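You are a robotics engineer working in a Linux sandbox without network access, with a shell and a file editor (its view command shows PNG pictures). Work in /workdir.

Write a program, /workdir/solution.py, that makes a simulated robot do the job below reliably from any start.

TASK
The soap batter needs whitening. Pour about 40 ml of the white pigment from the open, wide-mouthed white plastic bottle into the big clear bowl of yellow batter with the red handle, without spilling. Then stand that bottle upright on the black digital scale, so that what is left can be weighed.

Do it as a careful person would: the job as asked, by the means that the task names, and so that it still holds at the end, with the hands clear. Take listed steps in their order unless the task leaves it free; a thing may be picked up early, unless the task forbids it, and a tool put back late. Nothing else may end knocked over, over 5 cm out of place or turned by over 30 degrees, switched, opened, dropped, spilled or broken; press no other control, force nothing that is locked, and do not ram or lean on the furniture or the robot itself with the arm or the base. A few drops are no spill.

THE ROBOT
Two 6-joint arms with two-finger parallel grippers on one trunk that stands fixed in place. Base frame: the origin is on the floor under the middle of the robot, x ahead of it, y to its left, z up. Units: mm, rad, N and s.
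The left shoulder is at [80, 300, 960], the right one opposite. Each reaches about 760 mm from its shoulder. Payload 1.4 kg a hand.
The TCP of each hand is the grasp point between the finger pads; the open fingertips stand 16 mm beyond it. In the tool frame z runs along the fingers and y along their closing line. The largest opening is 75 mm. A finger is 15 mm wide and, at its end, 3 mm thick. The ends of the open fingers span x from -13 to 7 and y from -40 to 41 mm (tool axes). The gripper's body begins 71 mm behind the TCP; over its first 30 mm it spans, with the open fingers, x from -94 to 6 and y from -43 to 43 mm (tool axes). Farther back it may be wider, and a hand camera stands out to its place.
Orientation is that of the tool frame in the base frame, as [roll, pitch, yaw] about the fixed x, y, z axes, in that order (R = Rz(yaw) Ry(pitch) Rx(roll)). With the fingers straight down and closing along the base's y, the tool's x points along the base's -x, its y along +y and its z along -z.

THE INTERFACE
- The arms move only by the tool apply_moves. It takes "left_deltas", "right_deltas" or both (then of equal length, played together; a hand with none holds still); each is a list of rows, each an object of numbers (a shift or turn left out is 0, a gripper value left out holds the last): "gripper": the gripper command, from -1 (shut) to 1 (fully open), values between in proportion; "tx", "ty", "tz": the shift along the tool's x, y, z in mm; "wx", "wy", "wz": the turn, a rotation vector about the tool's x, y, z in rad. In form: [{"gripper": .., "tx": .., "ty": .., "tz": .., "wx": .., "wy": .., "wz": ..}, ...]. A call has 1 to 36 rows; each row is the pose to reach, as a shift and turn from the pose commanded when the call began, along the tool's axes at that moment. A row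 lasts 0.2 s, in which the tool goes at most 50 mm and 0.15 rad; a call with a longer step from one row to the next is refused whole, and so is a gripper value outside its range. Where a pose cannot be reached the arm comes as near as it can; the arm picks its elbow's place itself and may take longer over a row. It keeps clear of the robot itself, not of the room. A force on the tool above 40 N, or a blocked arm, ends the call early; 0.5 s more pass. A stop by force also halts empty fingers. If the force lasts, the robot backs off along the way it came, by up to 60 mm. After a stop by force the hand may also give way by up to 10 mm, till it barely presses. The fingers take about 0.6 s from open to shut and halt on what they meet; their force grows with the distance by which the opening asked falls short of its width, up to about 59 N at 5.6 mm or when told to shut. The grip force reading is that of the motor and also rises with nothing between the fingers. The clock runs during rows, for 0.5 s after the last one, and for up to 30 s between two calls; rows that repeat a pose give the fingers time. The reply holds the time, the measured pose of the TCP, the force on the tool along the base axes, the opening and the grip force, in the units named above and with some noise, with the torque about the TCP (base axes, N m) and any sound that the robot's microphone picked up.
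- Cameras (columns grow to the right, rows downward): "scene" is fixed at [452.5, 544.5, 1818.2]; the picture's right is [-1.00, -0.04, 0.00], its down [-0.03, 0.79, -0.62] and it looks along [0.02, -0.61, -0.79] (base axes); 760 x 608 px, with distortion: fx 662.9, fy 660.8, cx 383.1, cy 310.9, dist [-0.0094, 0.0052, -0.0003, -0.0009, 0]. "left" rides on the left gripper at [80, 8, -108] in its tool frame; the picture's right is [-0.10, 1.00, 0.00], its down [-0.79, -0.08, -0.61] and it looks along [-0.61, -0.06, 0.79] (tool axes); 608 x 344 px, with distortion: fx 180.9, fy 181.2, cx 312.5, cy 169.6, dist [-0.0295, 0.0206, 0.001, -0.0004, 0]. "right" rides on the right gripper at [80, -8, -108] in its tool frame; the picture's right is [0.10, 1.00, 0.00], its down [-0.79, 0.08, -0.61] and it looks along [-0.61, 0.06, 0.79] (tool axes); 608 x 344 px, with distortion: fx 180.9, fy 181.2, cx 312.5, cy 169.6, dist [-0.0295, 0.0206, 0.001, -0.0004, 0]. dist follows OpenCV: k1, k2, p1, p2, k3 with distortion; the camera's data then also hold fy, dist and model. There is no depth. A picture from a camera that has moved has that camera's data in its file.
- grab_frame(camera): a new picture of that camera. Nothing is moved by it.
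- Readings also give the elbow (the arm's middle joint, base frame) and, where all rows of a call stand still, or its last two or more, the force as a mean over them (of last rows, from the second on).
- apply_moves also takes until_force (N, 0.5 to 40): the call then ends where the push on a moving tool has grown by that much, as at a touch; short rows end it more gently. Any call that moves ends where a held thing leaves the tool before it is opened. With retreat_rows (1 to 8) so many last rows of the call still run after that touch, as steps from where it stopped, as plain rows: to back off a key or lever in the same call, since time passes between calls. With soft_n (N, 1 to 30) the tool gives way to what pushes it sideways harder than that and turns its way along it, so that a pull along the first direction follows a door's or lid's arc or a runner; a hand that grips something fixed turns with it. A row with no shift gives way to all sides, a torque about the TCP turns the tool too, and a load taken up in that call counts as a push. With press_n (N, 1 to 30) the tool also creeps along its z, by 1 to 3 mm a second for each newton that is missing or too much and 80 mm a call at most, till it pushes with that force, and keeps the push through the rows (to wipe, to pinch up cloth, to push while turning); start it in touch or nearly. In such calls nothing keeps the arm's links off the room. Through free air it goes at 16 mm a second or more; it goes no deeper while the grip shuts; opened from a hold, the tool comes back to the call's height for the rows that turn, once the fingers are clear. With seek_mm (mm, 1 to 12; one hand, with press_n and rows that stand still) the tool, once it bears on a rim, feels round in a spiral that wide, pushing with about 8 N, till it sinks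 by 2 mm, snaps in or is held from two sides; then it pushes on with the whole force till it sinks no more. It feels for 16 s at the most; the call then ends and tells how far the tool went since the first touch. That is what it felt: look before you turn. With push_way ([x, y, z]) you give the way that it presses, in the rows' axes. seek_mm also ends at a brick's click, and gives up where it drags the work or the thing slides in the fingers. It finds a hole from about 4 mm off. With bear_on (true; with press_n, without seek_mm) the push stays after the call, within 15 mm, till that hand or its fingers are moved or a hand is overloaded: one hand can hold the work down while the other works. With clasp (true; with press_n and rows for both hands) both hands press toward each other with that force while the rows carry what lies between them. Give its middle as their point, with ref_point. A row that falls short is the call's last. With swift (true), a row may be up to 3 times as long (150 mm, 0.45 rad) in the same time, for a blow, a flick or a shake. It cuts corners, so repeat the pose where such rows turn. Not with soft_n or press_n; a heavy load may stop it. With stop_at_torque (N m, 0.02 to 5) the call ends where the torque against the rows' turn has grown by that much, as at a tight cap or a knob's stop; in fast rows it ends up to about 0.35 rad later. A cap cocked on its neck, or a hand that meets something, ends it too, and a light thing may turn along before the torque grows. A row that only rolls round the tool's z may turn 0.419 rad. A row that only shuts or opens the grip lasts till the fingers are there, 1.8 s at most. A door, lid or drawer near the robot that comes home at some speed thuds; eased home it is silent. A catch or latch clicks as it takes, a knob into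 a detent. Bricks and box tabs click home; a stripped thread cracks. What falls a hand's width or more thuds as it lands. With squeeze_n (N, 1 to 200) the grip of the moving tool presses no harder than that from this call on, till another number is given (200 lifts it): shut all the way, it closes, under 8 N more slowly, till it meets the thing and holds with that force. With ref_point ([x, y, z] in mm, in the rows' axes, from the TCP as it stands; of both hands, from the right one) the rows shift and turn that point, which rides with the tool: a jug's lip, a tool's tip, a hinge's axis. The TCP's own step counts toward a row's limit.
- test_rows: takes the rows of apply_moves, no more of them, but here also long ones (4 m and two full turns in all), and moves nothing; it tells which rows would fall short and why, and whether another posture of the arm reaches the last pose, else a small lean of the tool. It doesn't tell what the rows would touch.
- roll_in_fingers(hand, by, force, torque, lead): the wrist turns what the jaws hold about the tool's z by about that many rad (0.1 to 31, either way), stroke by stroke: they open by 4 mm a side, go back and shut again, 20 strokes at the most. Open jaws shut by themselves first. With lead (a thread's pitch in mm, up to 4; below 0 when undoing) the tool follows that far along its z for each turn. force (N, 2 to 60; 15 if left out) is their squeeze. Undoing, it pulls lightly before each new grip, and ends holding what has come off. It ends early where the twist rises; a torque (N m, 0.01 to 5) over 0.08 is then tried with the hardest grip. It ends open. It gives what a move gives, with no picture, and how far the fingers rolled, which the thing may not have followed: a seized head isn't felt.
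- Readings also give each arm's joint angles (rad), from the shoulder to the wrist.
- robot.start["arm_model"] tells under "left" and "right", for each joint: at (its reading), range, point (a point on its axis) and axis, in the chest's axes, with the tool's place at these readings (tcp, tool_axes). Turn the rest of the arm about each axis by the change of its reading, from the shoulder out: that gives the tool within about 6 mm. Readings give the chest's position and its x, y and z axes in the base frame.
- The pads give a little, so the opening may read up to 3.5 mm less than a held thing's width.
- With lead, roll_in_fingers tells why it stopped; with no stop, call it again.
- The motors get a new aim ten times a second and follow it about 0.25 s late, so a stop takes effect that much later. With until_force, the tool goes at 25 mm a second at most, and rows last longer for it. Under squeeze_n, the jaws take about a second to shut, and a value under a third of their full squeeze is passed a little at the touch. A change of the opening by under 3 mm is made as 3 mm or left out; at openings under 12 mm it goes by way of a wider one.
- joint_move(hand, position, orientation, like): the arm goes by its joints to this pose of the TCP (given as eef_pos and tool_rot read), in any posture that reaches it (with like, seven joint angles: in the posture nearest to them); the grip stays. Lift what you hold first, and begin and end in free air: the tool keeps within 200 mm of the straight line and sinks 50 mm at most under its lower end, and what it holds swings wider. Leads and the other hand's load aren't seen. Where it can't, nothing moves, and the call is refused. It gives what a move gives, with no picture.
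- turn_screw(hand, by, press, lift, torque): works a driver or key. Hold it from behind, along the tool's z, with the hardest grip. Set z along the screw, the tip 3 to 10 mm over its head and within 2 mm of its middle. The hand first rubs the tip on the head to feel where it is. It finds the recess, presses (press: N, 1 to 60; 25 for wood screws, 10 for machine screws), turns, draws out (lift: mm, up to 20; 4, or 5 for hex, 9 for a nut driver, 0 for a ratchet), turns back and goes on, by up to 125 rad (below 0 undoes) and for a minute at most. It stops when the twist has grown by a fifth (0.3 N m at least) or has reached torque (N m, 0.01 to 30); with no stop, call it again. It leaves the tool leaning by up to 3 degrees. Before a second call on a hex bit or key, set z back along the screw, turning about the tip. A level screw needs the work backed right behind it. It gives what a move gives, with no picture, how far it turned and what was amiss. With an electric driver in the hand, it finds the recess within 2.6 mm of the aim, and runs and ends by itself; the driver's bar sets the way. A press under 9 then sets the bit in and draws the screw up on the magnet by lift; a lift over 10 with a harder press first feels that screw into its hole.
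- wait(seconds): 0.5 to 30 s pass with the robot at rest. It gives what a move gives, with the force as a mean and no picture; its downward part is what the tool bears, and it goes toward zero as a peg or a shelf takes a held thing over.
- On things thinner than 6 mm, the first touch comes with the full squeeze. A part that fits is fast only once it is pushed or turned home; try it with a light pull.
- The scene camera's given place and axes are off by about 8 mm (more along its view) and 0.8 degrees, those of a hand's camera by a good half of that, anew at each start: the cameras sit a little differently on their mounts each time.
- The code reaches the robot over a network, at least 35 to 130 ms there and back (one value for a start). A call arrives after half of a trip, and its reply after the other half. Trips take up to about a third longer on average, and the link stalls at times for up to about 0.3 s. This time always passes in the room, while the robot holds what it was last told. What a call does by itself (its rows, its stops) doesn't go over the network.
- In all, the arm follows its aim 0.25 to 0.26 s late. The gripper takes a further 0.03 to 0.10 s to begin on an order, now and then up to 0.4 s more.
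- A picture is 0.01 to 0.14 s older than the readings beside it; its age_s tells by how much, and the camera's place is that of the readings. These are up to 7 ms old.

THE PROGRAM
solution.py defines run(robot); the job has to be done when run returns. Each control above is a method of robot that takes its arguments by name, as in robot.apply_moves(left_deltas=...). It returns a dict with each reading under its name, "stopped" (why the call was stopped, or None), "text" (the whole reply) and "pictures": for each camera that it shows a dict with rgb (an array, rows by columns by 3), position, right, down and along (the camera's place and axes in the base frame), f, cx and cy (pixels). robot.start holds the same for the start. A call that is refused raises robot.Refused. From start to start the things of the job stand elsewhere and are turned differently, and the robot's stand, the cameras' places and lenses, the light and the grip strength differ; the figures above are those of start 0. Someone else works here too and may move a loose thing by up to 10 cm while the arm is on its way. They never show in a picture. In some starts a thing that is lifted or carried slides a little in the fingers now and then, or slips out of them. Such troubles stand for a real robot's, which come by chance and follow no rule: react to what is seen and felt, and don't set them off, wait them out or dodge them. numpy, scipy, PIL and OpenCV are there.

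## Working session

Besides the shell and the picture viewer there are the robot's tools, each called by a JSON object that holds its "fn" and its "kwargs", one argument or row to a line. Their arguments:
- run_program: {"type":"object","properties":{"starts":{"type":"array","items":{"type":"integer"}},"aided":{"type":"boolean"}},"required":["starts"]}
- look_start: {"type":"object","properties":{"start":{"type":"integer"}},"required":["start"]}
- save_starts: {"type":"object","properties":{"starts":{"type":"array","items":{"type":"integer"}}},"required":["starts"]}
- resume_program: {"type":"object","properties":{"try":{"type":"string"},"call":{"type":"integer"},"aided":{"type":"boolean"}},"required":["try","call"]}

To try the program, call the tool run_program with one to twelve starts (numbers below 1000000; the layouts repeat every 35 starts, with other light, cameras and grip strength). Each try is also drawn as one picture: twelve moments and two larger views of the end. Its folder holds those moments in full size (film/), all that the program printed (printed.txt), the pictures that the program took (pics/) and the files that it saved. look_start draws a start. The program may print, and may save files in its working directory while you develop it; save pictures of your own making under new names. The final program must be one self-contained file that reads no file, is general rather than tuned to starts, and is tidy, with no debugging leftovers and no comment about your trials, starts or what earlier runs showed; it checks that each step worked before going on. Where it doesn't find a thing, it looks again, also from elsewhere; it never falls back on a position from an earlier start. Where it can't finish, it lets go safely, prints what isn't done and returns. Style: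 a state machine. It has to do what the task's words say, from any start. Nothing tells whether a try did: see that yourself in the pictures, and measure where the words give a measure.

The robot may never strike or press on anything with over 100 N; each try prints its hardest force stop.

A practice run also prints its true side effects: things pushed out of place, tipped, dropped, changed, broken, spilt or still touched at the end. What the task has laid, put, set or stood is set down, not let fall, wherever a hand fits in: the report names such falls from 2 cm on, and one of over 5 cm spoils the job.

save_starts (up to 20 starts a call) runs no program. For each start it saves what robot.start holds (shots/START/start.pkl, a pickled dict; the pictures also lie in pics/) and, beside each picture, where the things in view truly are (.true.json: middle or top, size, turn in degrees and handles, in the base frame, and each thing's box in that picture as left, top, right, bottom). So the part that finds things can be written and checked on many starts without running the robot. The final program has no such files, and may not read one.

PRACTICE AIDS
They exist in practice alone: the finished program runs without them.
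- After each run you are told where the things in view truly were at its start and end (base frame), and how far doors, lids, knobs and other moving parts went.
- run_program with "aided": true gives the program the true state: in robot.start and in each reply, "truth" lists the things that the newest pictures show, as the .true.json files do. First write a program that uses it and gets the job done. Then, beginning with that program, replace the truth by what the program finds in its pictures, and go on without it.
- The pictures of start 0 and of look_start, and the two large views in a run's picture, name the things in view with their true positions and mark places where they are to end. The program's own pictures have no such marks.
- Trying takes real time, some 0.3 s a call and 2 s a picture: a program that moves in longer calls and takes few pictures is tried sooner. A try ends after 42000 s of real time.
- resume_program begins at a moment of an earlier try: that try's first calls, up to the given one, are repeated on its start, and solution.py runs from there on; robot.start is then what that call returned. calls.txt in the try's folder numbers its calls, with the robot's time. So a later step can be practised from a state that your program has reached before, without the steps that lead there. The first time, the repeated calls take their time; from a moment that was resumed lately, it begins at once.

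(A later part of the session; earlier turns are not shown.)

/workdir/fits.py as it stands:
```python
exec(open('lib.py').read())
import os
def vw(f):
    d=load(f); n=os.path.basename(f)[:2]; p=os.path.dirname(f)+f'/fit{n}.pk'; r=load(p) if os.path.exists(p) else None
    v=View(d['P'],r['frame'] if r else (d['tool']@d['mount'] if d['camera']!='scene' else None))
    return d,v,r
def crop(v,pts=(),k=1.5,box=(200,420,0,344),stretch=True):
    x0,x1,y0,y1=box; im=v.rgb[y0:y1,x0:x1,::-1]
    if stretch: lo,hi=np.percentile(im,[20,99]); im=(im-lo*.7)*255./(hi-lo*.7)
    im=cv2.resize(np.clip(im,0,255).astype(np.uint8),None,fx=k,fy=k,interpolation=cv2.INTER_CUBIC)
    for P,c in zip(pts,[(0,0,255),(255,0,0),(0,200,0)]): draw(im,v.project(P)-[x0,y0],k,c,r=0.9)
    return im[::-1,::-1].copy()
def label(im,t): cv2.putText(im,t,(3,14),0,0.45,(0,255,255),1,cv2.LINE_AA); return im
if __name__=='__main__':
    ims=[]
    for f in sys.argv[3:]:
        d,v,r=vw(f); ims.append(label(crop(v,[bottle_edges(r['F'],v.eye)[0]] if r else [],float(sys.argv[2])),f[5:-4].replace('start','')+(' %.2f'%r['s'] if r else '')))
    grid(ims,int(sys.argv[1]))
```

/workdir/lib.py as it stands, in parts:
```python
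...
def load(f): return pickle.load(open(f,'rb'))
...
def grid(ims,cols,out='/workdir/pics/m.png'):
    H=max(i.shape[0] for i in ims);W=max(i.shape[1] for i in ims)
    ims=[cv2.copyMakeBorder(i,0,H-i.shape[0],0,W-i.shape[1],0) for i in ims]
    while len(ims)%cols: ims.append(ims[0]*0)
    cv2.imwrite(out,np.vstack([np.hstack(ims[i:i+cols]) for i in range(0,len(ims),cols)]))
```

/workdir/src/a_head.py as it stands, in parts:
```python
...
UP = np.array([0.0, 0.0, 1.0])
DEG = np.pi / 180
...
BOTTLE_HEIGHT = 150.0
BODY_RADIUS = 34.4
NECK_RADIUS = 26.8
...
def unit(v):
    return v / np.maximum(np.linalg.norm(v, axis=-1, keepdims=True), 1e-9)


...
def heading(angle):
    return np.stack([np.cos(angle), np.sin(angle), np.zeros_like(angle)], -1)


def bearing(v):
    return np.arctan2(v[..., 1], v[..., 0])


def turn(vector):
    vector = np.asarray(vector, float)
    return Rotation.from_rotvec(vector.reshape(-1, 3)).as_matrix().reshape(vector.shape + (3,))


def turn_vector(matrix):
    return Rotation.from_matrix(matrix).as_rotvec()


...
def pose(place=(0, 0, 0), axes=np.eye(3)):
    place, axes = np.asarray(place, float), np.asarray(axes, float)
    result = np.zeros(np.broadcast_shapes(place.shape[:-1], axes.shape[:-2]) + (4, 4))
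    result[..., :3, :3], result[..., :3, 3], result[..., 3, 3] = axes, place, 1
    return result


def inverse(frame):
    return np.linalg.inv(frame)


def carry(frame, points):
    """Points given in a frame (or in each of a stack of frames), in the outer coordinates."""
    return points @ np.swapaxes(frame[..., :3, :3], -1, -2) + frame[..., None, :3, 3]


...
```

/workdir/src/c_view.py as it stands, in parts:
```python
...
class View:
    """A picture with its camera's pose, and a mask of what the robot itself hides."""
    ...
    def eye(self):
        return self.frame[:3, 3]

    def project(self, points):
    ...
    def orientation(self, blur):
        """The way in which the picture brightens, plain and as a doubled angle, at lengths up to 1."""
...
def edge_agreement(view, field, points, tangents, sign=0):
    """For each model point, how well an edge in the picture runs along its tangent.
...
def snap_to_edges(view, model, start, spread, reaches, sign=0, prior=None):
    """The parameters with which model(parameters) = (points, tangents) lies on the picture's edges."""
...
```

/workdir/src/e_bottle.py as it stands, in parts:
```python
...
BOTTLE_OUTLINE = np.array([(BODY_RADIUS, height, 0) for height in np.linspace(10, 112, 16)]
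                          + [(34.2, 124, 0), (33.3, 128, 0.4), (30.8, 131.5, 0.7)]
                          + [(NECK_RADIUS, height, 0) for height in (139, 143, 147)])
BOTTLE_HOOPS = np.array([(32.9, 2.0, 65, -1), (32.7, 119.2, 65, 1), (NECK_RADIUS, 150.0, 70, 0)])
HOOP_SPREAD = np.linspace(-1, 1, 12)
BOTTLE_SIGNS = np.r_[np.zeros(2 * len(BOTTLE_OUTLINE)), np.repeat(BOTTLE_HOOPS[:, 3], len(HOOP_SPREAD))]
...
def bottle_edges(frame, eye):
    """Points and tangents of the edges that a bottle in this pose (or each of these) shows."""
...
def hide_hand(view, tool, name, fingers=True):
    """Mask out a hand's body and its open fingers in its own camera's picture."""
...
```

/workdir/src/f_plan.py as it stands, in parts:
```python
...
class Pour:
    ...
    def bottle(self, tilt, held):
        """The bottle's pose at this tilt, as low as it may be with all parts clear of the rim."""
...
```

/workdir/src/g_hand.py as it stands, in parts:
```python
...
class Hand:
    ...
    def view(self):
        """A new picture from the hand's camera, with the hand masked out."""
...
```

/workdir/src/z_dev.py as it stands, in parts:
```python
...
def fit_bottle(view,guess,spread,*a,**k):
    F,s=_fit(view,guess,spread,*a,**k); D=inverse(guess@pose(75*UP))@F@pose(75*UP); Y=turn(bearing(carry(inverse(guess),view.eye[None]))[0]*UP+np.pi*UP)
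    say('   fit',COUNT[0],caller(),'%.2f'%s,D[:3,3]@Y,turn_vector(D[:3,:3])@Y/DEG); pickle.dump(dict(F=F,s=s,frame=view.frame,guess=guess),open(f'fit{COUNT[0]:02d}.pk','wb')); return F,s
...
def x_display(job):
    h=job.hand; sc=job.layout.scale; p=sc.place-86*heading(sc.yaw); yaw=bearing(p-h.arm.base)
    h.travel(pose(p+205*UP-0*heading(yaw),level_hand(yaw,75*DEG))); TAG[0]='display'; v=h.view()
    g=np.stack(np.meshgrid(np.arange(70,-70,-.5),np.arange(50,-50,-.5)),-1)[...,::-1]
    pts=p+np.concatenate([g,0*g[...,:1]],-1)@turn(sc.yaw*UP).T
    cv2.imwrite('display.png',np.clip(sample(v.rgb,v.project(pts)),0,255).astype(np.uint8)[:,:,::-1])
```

View /workdir/pics/m.png

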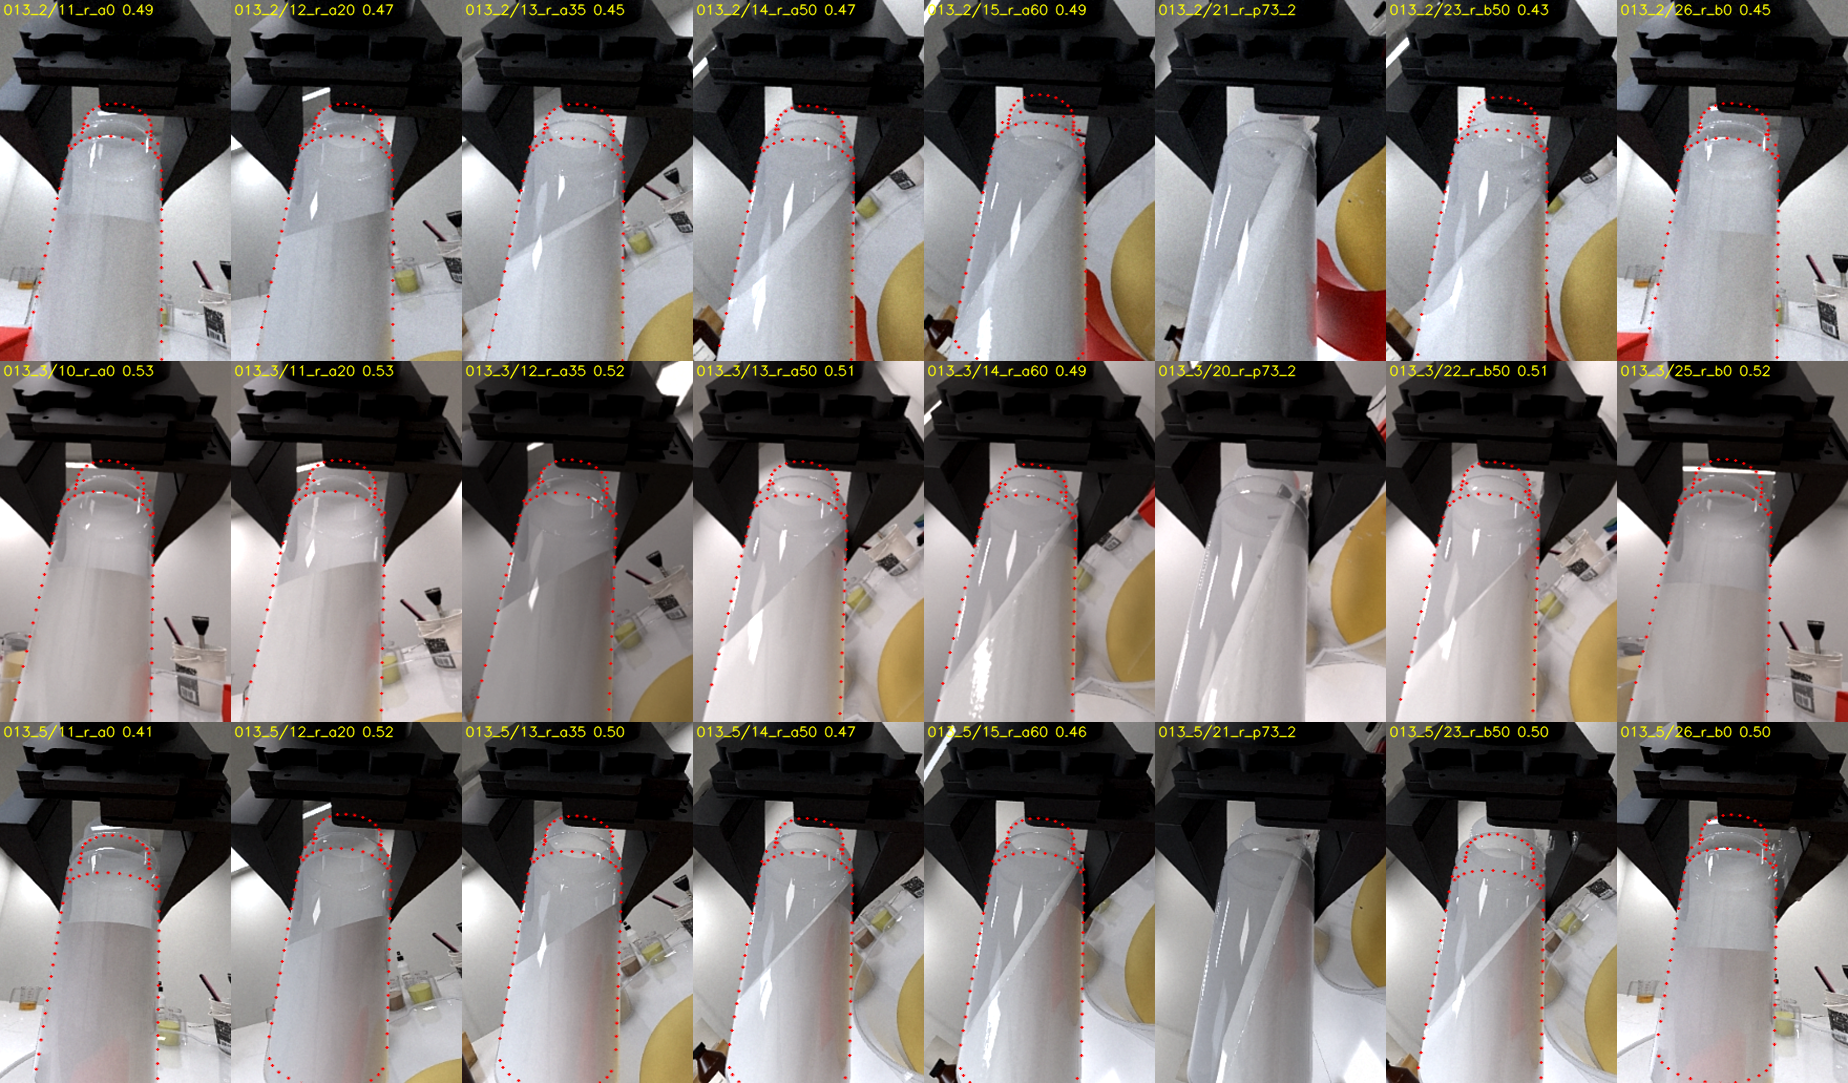

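```bash
cd /workdir; cat > z1.py <<'E'
__name__='x'; exec(open('fits.py').read())
ims=[]
for f in sys.argv[7:]:
    d,v,r=vw(f); ims.append(label(crop(v,[],float(sys.argv[2]),tuple(map(int,sys.argv[3:7]))),f[5:-4].replace('start','')))
grid(ims,int(sys.argv[1]))
E
python3 z1.py 4 2.6 220 390 140 275 runs/013_start5/*_{a0,a35,p69_0,p73_0,p73_1,b0}.pkl runs/013_start3/*_{a0,p73_1}.pkl runs/013_start2/*_{a20,p73_1}.pkl runs/014_start{1,4}/*lift.feel.pkl
```

```text
(no output)
```

View /workdir/pics/m.png

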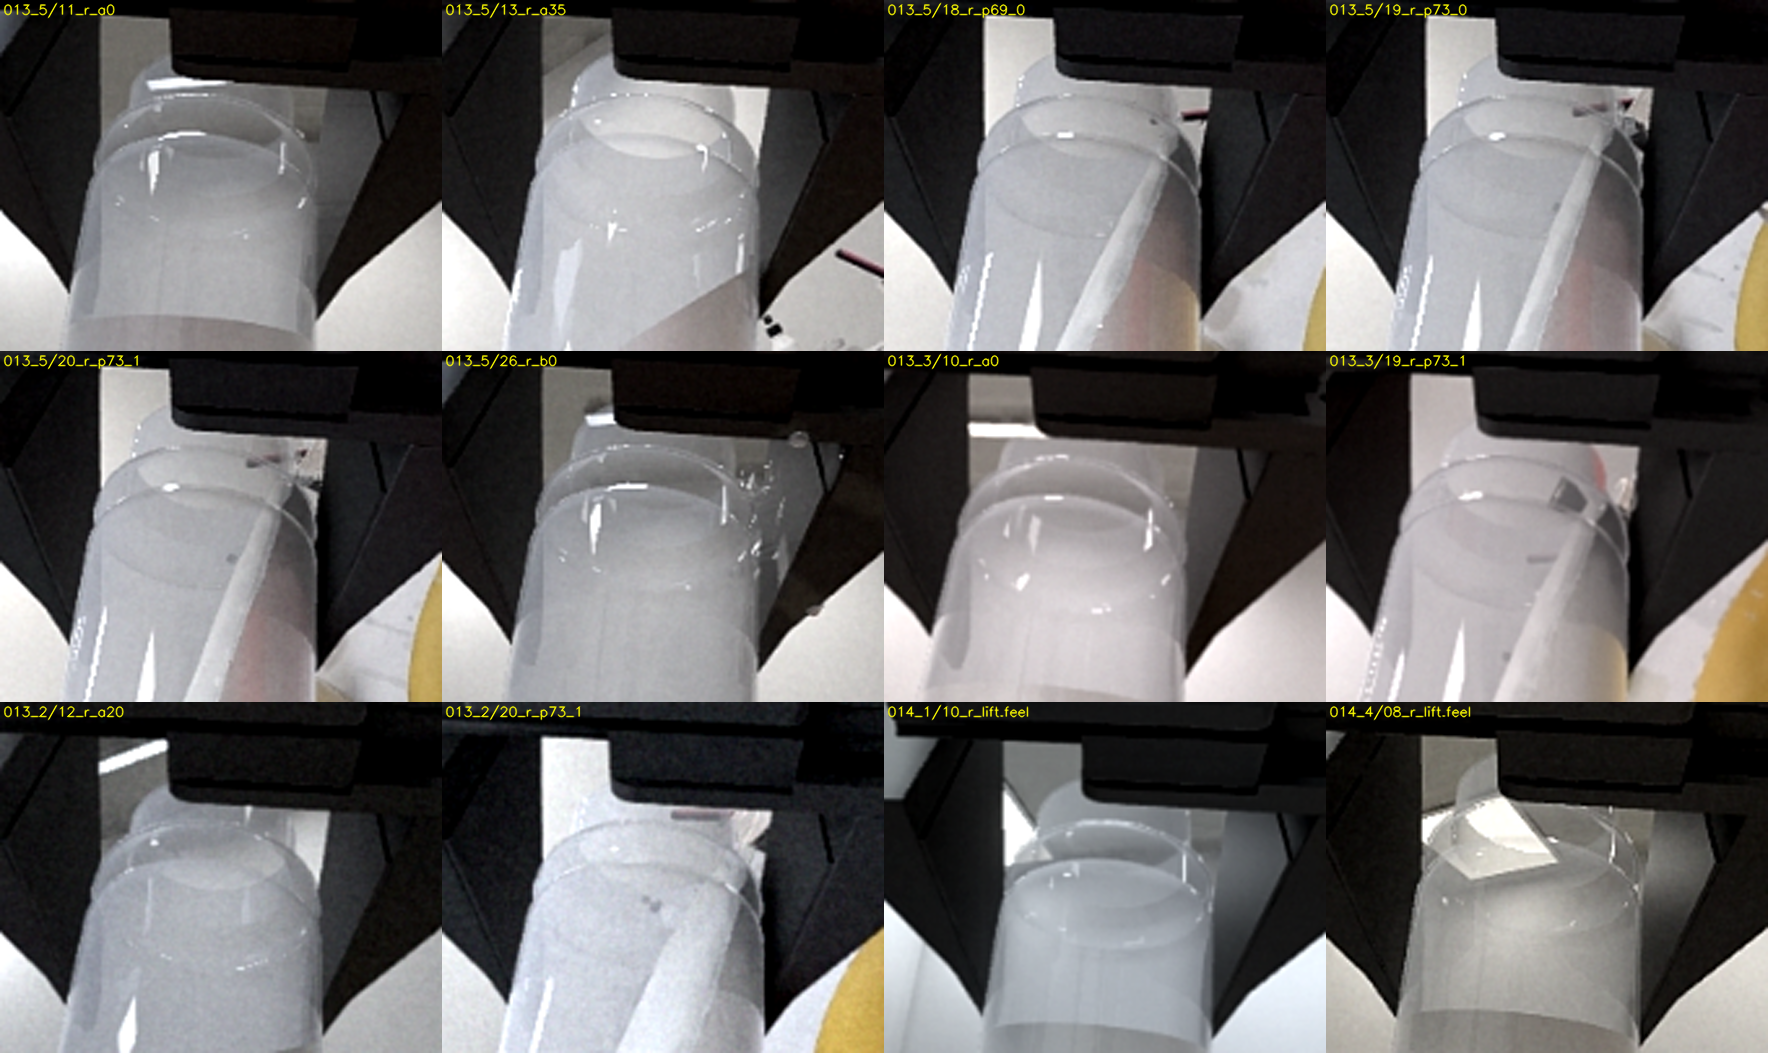

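```bash
cd /workdir; cat > t_held.py <<'E'
__name__='x'; exec(open('fits.py').read())
def setm(hoops):
    global BOTTLE_HOOPS,BOTTLE_SIGNS
    BOTTLE_HOOPS=np.array(hoops,float); BOTTLE_SIGNS=np.r_[np.zeros(2 * len(BOTTLE_OUTLINE)), np.repeat(BOTTLE_HOOPS[:, 3], len(HOOP_SPREAD))]
def inhand(r):
    out=[];g=None
    for f in sorted(glob.glob(r+'/*_[rl]_*.pkl')):
        d=load(f)
        if d['held'] is None: continue
        if g is None: g=d['held']
        v=View(d['P'],d['mount']); hide_hand(v,np.eye(4),d['hand'],False); out.append((f,d,v,g))
    return out
def desc(F,g):
    D=inverse(g@pose(86*UP))@F@pose(86*UP); return np.r_[D[:3,3],turn_vector(D[:3,:3])[:2]/DEG]
if sys.argv[0]=='t_held.py':
  setm([(32.9,2,65,-1),(32.7,119.2,65,0),(31.5,130.8,65,0),(26.8,150,70,0)]); R={}
  for r in sorted(glob.glob(sys.argv[1])):
    O=[]
    for f,d,v,g in inhand(r):
        F,s=fit_bottle(v,g,[5,1.5,15,.02,.05]); O.append(np.r_[desc(F,g),s]); R[f]=F
    O=np.array(O); print(r,np.median(O,0),'sd',O.std(0)); print('  z',O[:,2].round(1)); print('  x',O[:,0].round(1));print('  p',O[:,4].round(1))
  pickle.dump(R,open('pics/held.pkl','wb'))
E
python3 t_held.py 'runs/01[234]*'
```

```text
runs/012_start1 [ -0.27  -0.12 -29.13  -0.68  -1.87   0.5 ] sd [ 3.55  0.55 11.79  0.74  0.34  0.02]
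  z [ -4.5 -29.1 -29.9]
  x [ 6.8 -0.3 -1.1]
  p [-2.3 -1.5 -1.9]
runs/013_start2 [ 3.57  0.09  1.91 -0.43 -0.2   0.44] sd [1.01 0.34 0.98 0.34 2.13 0.03]
  z [3.6 1.6 2.6 2.7 3.4 4.7 1.5 2.7 1.8 1.9 1.8 1.7 1.7 3.7 1.4 1.9 2.  0.6]
  x [5.  5.4 3.5 3.4 3.7 6.  3.  2.9 2.9 3.  3.  3.  3.  4.1 4.4 3.9 3.8 5.8]
  p [-0.7 -1.4 -0.2 -0.1 -1.   2.5  0.1  0.1  0.2 -0.  -0.2 -0.2  0.1 -2.5 -4.4 -2.6 -2.8 -7.4]
runs/013_start3 [ 1.29  0.88  1.97  0.3  -0.34  0.49] sd [1.12 0.32 1.17 0.32 0.89 0.03]
  z [3.7 2.  1.9 2.  2.5 1.7 1.  0.9 1.3 1.  1.1 1.1 3.  3.6 2.2 2.1 1.8 5.6]
  x [4.6 2.  1.5 1.5 2.1 2.1 1.1 1.  1.1 0.8 0.8 0.8 3.  3.1 1.  0.9 0.8 3.9]
  p [-1.1 -1.7  0.5 -0.1 -1.7 -1.9  0.1  0.   0.  -0.3 -0.2 -0.3 -0.6 -0.7 -2.5 -0.3 -0.4 -2.5]
runs/013_start4 [ 5.11  0.77  3.23  0.26 -1.93  0.41] sd [0. 0. 0. 0. 0. 0.]
  z [3.2]
  x [5.1]
  p [-1.9]
runs/013_start5 [ 5.72  0.16  4.76 -0.49 -0.07  0.45] sd [0.37 0.1  0.51 0.26 0.73 0.03]
  z [5.4 5.1 4.4 5.  5.2 4.7 4.9 3.6 4.6 4.1 3.9 4.6 3.9 5.5 4.2 5.  4.8 4.8]
  x [6.5 6.1 5.4 6.  6.5 5.5 5.8 5.3 5.4 5.4 5.6 5.3 5.4 6.  5.6 6.  6.  5.9]
  p [-0.5  0.2  0.6 -0.9 -1.4 -0.7 -1.7 -0.  -0.1  0.1  0.3  0.   0.3 -0.7 -1.7 -1.4  0.2  0.3]
runs/014_start1 [ 6.92  0.29 -2.74 -0.05 -0.55  0.49] sd [1.43 0.42 0.8  0.1  0.55 0.02]
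  z [-4.1 -2.3 -2.7]
  x [9.6 6.9 6.2]
  p [ 0.4 -0.9 -0.6]
runs/014_start4 [ 2.12  0.64 -7.01 -0.58 -1.6   0.44] sd [2.46 0.18 4.47 0.22 0.98 0.01]
  z [-7.  -9.   1.3]
  x [ 5.5  2.1 -0.5]
  p [-1.4 -1.6 -3.6]
```

```bash
cd /workdir; cat > t_held2.py <<'E'
exec(open('t_held.py').read()); R=load('pics/held.pkl')
setm([(32.9,2,65,-1),(32.7,119.2,65,0),(31.5,130.8,65,0),(26.8,150,70,0)])
ims=[]
for r,ks in (('runs/013_start2',[0,5,8,14,17]),('runs/013_start3',[0,1,8,12,17])):
    A=inhand(r)
    for k in ks:
        f,d,v,g=A[k]; ims.append(label(crop(v,[bottle_edges(R[f],v.eye)[0]],2.2,(225,390,0,270)),f[5:-4]))
grid(ims,5)
E
python3 t_held2.py
```

```text
(no output)
```

View /workdir/pics/m.png

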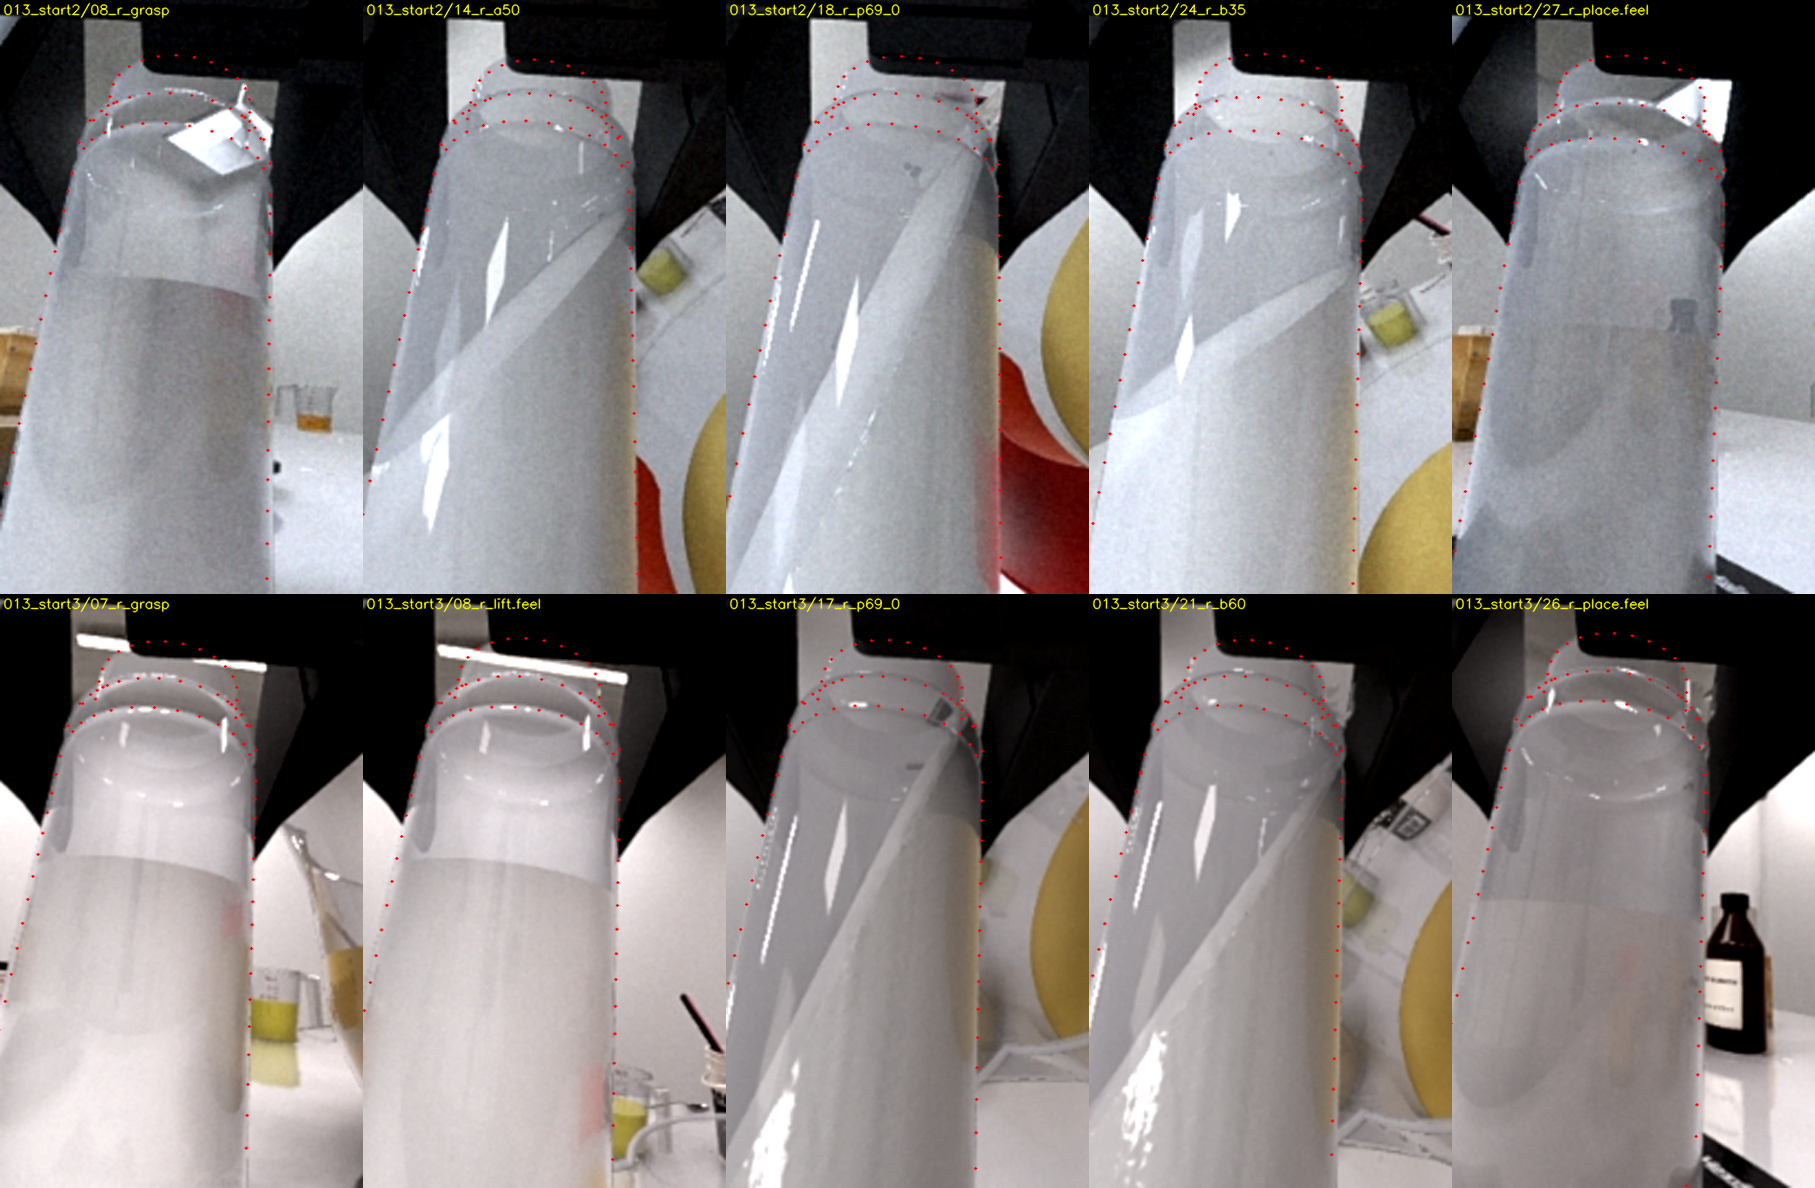

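```bash
cd /workdir; python3 - <<'E'
s=open('src/e_bottle.py').read()
s=s.replace("[(32.9, 2.0, 65, -1), (32.7, 119.2, 65, 1), (NECK_RADIUS, 150.0, 70, 0)]","[(32.9, 2.0, 65, -1), (32.7, 119.2, 65, 0), (31.5, 130.8, 65, 0),\n                         (NECK_RADIUS, 150.0, 70, 0)]")
open('src/e_bottle.py','w').write(s)
E
cat > src/e_level.py <<'E'
# --------------------------------------------------------------------------- pigment

WALL = 1.0
SLICES = np.arange(2.25, BOTTLE_HEIGHT, 0.5)
BORE = np.interp(SLICES, [0, 5, 115, 119, 124, 128, 131.5, 135],
                 [31, BODY_RADIUS, BODY_RADIUS, 32.5, 34.2, 33.3, 30.8, NECK_RADIUS]) - WALL
SHORE = np.r_[np.linspace(-58, 58, 28), np.linspace(108, 252, 28)] * DEG


def volume_below(tilt, level):
    """What the bottle holds at this tilt, filled up to level above the middle of its foot."""
    chord = np.clip((level - np.cos(tilt) * SLICES) / (np.sin(tilt) * BORE + 1e-6), -1, 1)
    return (BORE ** 2 * (np.arccos(-chord) + chord * np.sqrt(1 - chord ** 2))).sum() * 0.5 / 1000


def capacity(tilt):
    """The most that the bottle holds at this tilt."""
    return volume_below(tilt, np.cos(tilt) * BOTTLE_HEIGHT - np.sin(tilt) * BORE[-1])


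def brim_tilt(volume):
    """The tilt at which this much reaches the lip."""
    return brentq(lambda tilt: capacity(tilt) - np.clip(volume, 20, 450), 0.05, np.pi / 2 + 0.3)


def gauge(view, bottle):
    """The volume in the bottle, from where the pigment's level surface meets the wall.

    Also gives the bottle's true tilt and how well the picture bears the surface out (0 to 1).
    """
    eye = carry(inverse(bottle), view.eye[None])[0]
    out, around = heading(bearing(eye) + SHORE), heading(bearing(eye) + SHORE + np.pi / 2)
    near, bore = np.abs(SHORE) < np.pi / 2, BODY_RADIUS - WALL

    def normal(p):
        return unit(np.concatenate([p[..., 1:], np.ones_like(p[..., :1])], -1)) @ bottle[:3, :3]

    def shore(p):
        up = normal(p)
        heights = p[..., :1] - bore * (up @ out.T) / up[..., 2:]
        tangents = around - ((up @ around.T) / up[..., 2:])[..., None] * UP
        return carry(bottle, bore * out + heights[..., None] * UP), unit(tangents) @ bottle[:3, :3].T, heights

    def seen(p):
        heights = shore(p)[2]
        from_above = ((eye - p[..., :1] * UP) * normal(p)).sum(-1, keepdims=True) > 0
        return (heights > 6) & (heights < 114) & (near | from_above)

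    def agreement(p, blur):
        visible = seen(p)
        edges = edge_agreement(view, view.orientation(blur), *shore(p)[:2]) * visible
        return edges.sum(-1) / np.sqrt(np.maximum(visible.sum(-1), near.sum()) * near.sum())

    leans = np.arange(-0.1, 0.101, 0.02)
    cloud = np.array(list(itertools.product(np.arange(25, 115, 1.0), leans, leans)))
    steps = np.array(list(itertools.product((-1, 0, 1), repeat=3))) * [0.5, 0.008, 0.008]
    for blur in (1.5, 1.0, 0.6):
        best = cloud[np.argsort(6 * (cloud[:, 1:] ** 2).sum(1) - agreement(cloud, blur))[:20]]
        cloud = (best[:, None] + blur * steps).reshape(-1, 3)
    visible = seen(best[0])
    found = snap_to_edges(view, lambda p: [part[visible] for part in shore(p)[:2]], best[0],
                          np.array([20, 0.04, 0.04]), (2, 1.5), prior=best[0] * [1, 0, 0])
    tilt = np.arccos(normal(found)[2])
    gauge.last = shore(found)[0][visible], found
    return volume_below(tilt, found[0] * np.cos(tilt)), tilt, float(agreement(found, 0.5))


E
cat > t_gauge.py <<'E'
exec(open('t_held.py').read()); R=load('pics/held.pkl')
print([(t,round(capacity(t*DEG))) for t in (0,30,45,55,60,65,70,73,76,80,85)])
ims=[]
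for r in sorted(glob.glob(sys.argv[1])):
    print(r); A=inhand(r); med=np.median([desc(R[a[0]],a[3]) for a in A[2:13]],0); g=A[0][3]
    M=g@pose(86*UP)@pose(med[:3],turn(np.r_[med[3:]*DEG,0]))@pose(-86*UP)
    for f,d,v,g in A:
        v.frame=d['tool']@d['mount']; t0=time.time()
        V2,t2,s2=gauge(v,d['tool']@M); V,t,s=gauge(v,d['tool']@R[f])
        print('  %-16s V %.1f (fixed %.1f) tilt %.1f true %d s %.2f'%(f.split('/')[-1][5:-4],V,V2,t/DEG,d['truth']['titanium dioxide bottle']['tilt'],s),gauge.last[1][1:]/DEG)
        if any(k in f for k in ('a0','a35','a50','a60','p73_2','b60','b35','b0')): ims.append(label(crop(v,[gauge.last[0]],1.25,(215,400,0,270)),f[14:-4]))
grid(ims,8)
E
python3 t_gauge.py 'runs/013_start[235]'
```

```text
[(0, 489), (30, 453), (45, 417), (55, 380), (60, 352), (65, 315), (70, 262), (73, 224), (76, 185), (80, 134), (85, 75)]
runs/013_start2
  grasp            V 249.5 (fixed 252.4) tilt 2.0 true 0 s 0.51 [0.17 1.46]
  lift.feel        V 258.6 (fixed 253.0) tilt 1.5 true 0 s 0.57 [-0.52  0.39]
  a0               V 251.5 (fixed 253.1) tilt 2.8 true 4 s 0.41 [-1.39 -0.22]
  a20              V 254.4 (fixed 256.9) tilt 22.0 true 21 s 0.93 [-3.38  0.57]
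  a35              V 246.0 (fixed 251.2) tilt 36.6 true 36 s 0.96 [-0.49  2.01]
  a50              V 239.5 (fixed 252.2) tilt 51.5 true 51 s 1.00 [-0.03  2.08]
  a60              V 253.1 (fixed 251.9) tilt 60.3 true 61 s 0.78 [0.32 1.11]
  p65_0            V 244.2 (fixed 246.7) tilt 65.4 true 65 s 0.68 [-0.56  1.36]
  p69_0            V 249.6 (fixed 248.8) tilt 68.7 true 69 s 0.62 [-0.07  0.84]
  p73_0            V 240.9 (fixed 240.3) tilt 73.5 true 73 s 0.47 [-1.61  1.03]
  p73_1            V 236.1 (fixed 235.9) tilt 73.0 true 73 s 0.56 [0.  1.4]
  p73_2            V 236.3 (fixed 235.3) tilt 73.2 true 73 s 0.51 [-0.05  1.6 ]
  b60              V 230.8 (fixed 230.6) tilt 61.1 true 62 s 0.74 [-0.39  0.42]
  b50              V 225.0 (fixed 230.2) tilt 52.6 true 51 s 0.81 [-0.95  2.71]
  b35              V 231.0 (fixed 229.3) tilt 38.3 true 37 s 0.80 [-0.97  2.46]
  b20              V 229.3 (fixed 228.6) tilt 22.6 true 22 s 0.84 [-0.68  1.46]
  b0               V 238.0 (fixed 237.8) tilt 5.1 true 3 s 0.22 [-4.61 -1.88]
  place.feel       V 375.8 (fixed 396.5) tilt 10.1 true 3 s 0.08 [6.56 2.21]
runs/013_start3
  grasp            V 248.7 (fixed 250.7) tilt 2.2 true 0 s 0.58 [ 0.93 -0.95]
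  lift.feel        V 251.1 (fixed 251.9) tilt 2.4 true 2 s 0.52 [ 1.88 -0.44]
  a0               V 367.1 (fixed 367.8) tilt 2.9 true 3 s 0.34 [0.93 1.82]
  a20              V 251.9 (fixed 253.6) tilt 20.6 true 20 s 0.60 [0.17 1.42]
  a35              V 262.9 (fixed 266.7) tilt 37.7 true 35 s 0.51 [-5.51  1.54]
  a50              V 250.6 (fixed 252.4) tilt 51.8 true 50 s 1.00 [0.54 2.49]
  a60              V 254.2 (fixed 252.9) tilt 61.1 true 61 s 0.93 [0.58 1.84]
  p65_0            V 267.2 (fixed 265.2) tilt 66.2 true 66 s 0.94 [3.22 2.54]
  p69_0            V 268.3 (fixed 268.1) tilt 70.4 true 70 s 0.87 [4.   2.82]
  p73_0            V 274.4 (fixed 273.6) tilt 75.1 true 74 s 0.65 [4.4  3.71]
  p73_1            V 228.8 (fixed 228.1) tilt 73.5 true 74 s 0.61 [0.55 1.05]
  p73_2            V 232.2 (fixed 231.6) tilt 74.2 true 74 s 0.62 [0.47 1.64]
  b60              V 212.5 (fixed 221.8) tilt 62.0 true 61 s 0.95 [-0.01  1.41]
  b50              V 211.8 (fixed 221.8) tilt 52.2 true 51 s 1.06 [0.52 2.37]
  b35              V 223.0 (fixed 226.4) tilt 37.6 true 36 s 0.85 [-1.27  2.03]
  b20              V 227.7 (fixed 230.6) tilt 23.0 true 21 s 0.84 [-3.81  1.24]
  b0               V 339.9 (fixed 343.0) tilt 8.2 true 2 s 0.40 [ 8.83 -3.53]
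  place.feel       V 384.8 (fixed 223.7) tilt 5.6 true 3 s 0.08 [2.73 3.59]
runs/013_start5
  grasp            V 249.2 (fixed 250.0) tilt 1.7 true 0 s 0.52 [0.88 1.01]
  lift.feel        V 250.7 (fixed 251.6) tilt 0.7 true 0 s 0.63 [0.35 0.48]
  a0               V 249.3 (fixed 249.4) tilt 2.0 true 2 s 0.63 [1.   1.95]
  a20              V 263.0 (fixed 264.1) tilt 24.8 true 22 s 0.87 [-5.97  1.58]
  a35              V 251.4 (fixed 253.8) tilt 38.0 true 36 s 1.02 [-0.67  2.98]
  a50              V 248.7 (fixed 249.5) tilt 52.2 true 51 s 1.14 [1.73 3.98]
  a60              V 246.1 (fixed 248.2) tilt 62.6 true 62 s 0.92 [1.22 3.05]
  p65_0            V 250.8 (fixed 247.6) tilt 66.4 true 67 s 0.99 [1.69 2.33]
  p69_0            V 252.1 (fixed 252.2) tilt 71.3 true 70 s 0.72 [1.06 3.13]
  p73_0            V 234.3 (fixed 232.7) tilt 74.7 true 75 s 0.62 [2.27 2.96]
  p73_1            V 222.3 (fixed 220.7) tilt 74.8 true 75 s 0.68 [1.89 2.82]
  p73_2            V 213.2 (fixed 213.1) tilt 75.1 true 75 s 0.63 [1.19 2.97]
  b60              V 206.7 (fixed 204.6) tilt 63.3 true 63 s 1.02 [1.24 3.29]
  b50              V 202.2 (fixed 206.7) tilt 54.1 true 52 s 1.06 [1.2  4.08]
  b35              V 206.5 (fixed 205.7) tilt 38.7 true 37 s 1.01 [1.28 3.46]
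  b20              V 206.3 (fixed 208.2) tilt 24.1 true 23 s 1.02 [-0.31  2.78]
  b0               V 212.7 (fixed 213.4) tilt 4.8 true 3 s 0.74 [-3.12  0.24]
  place.feel       V 221.2 (fixed 222.0) tilt 5.9 true 0 s 0.74 [-2.45 -3.41]
```

View /workdir/pics/m.png

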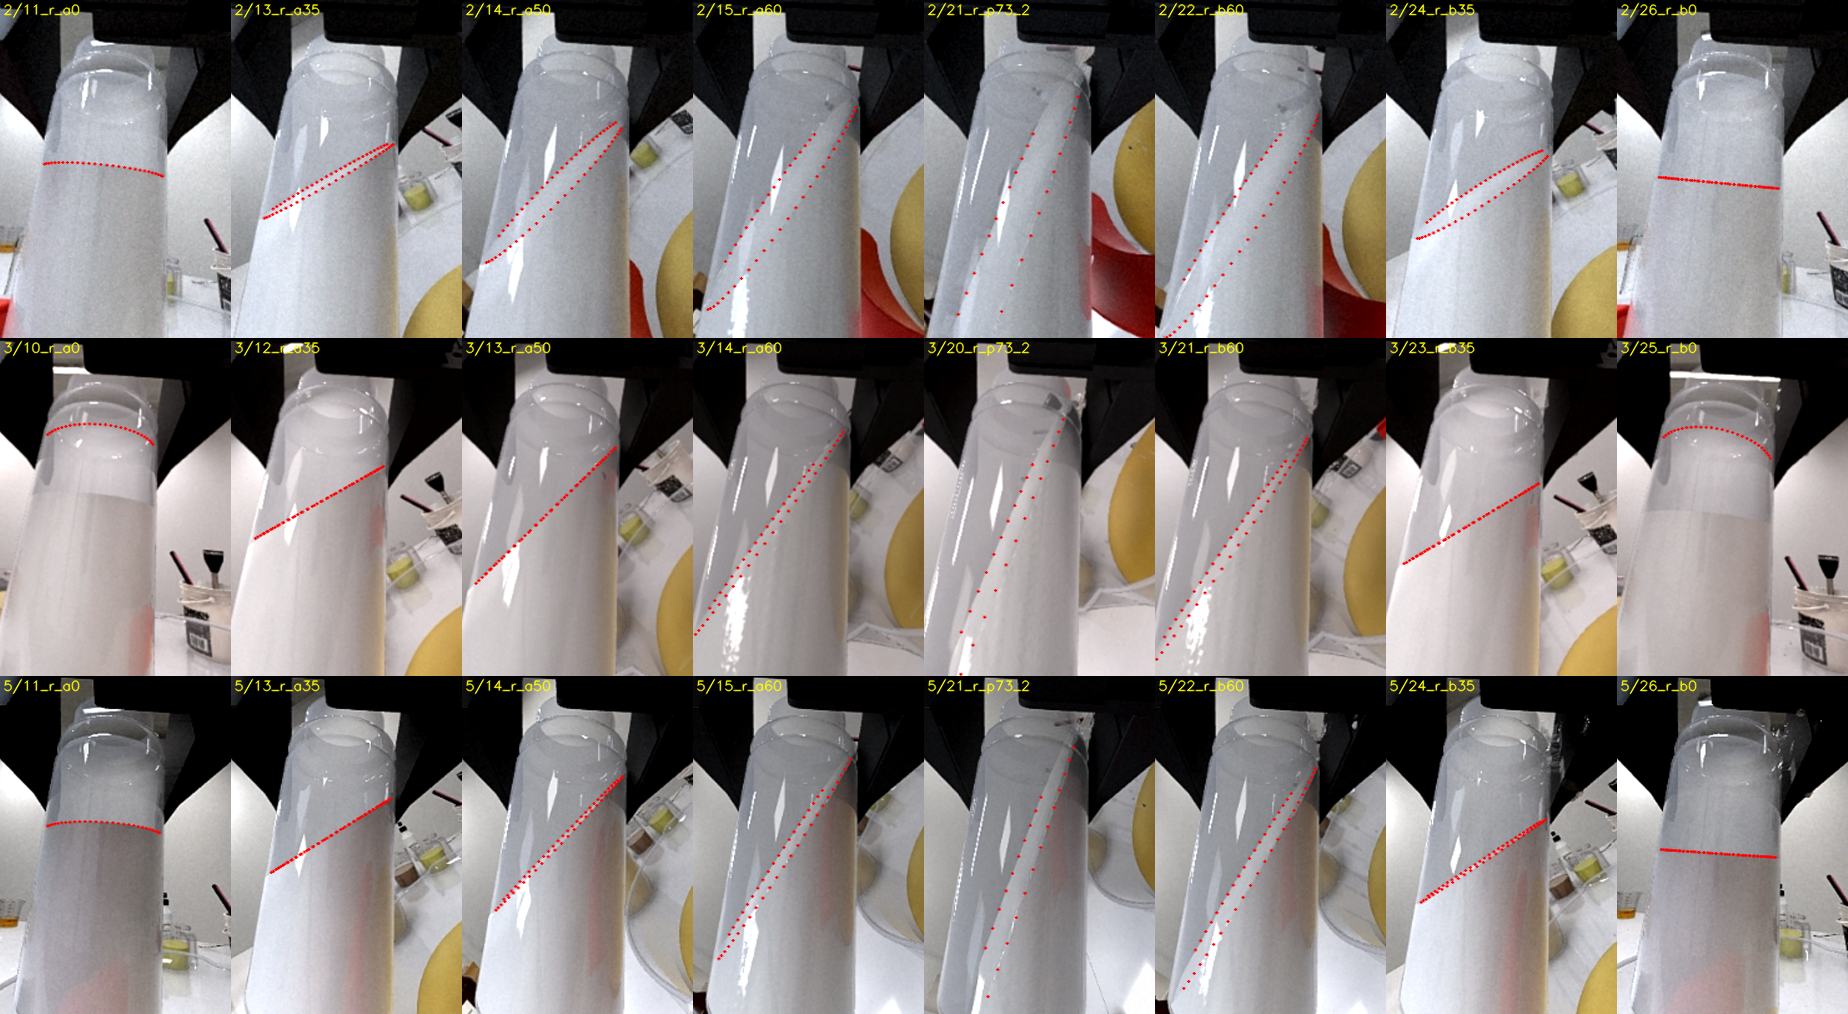

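```bash
cd /workdir
cat > t_sil.py <<'E'
exec(open('t_held.py').read()); R=load('pics/held.pkl'); ims=[]
for r in sorted(glob.glob('runs/013_start[235]')):
    A=inhand(r); med=np.median([desc(R[a[0]],a[3]) for a in A[2:13]],0); g=A[0][3]
    M=g@pose(86*UP)@pose(med[:3],turn(np.r_[med[3:]*DEG,0]))@pose(-86*UP)
    for f,d,v,g in A:
        if not any(k in f for k in ('lift','a35','a50','a60','p69','b60','b50')): continue
        eye=carry(inverse(M),v.eye[None])[0]; D=np.hypot(*eye[:2]); S=[]
        for s in (1,-1):
            rr,zz=np.meshgrid(np.arange(29,39,.1)[::-s],np.arange(140,5,-.4))
            P=rr[...,None]*heading(bearing(eye)-s*np.arccos(rr/D))+zz[...,None]*UP
            im=cv2.remap(v.smooth,v.project(carry(M,P.reshape(-1,3))).reshape(P.shape[:2]+(2,)).astype(np.float32),None,cv2.INTER_CUBIC)
            im=cv2.GaussianBlur(im,(0,0),.01,sigmaY=4); gr=np.gradient(im,axis=1); im=np.clip(128+np.sign(gr)*np.sqrt(abs(gr))*60,0,255).astype(np.uint8); im=cv2.cvtColor(im,cv2.COLOR_GRAY2BGR)
            im[::8,np.abs(rr[0]-34.4).argmin()]=(0,0,255); im[::8,np.abs(rr[0]-33.4).argmin()]=(255,0,0); S.append(im)
        ims.append(label(np.hstack(S+[S[0][:,:10]*0]),f[14:-4]))
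grid(ims,7)
E
python3 t_sil.py
```

```text
(no output)
```

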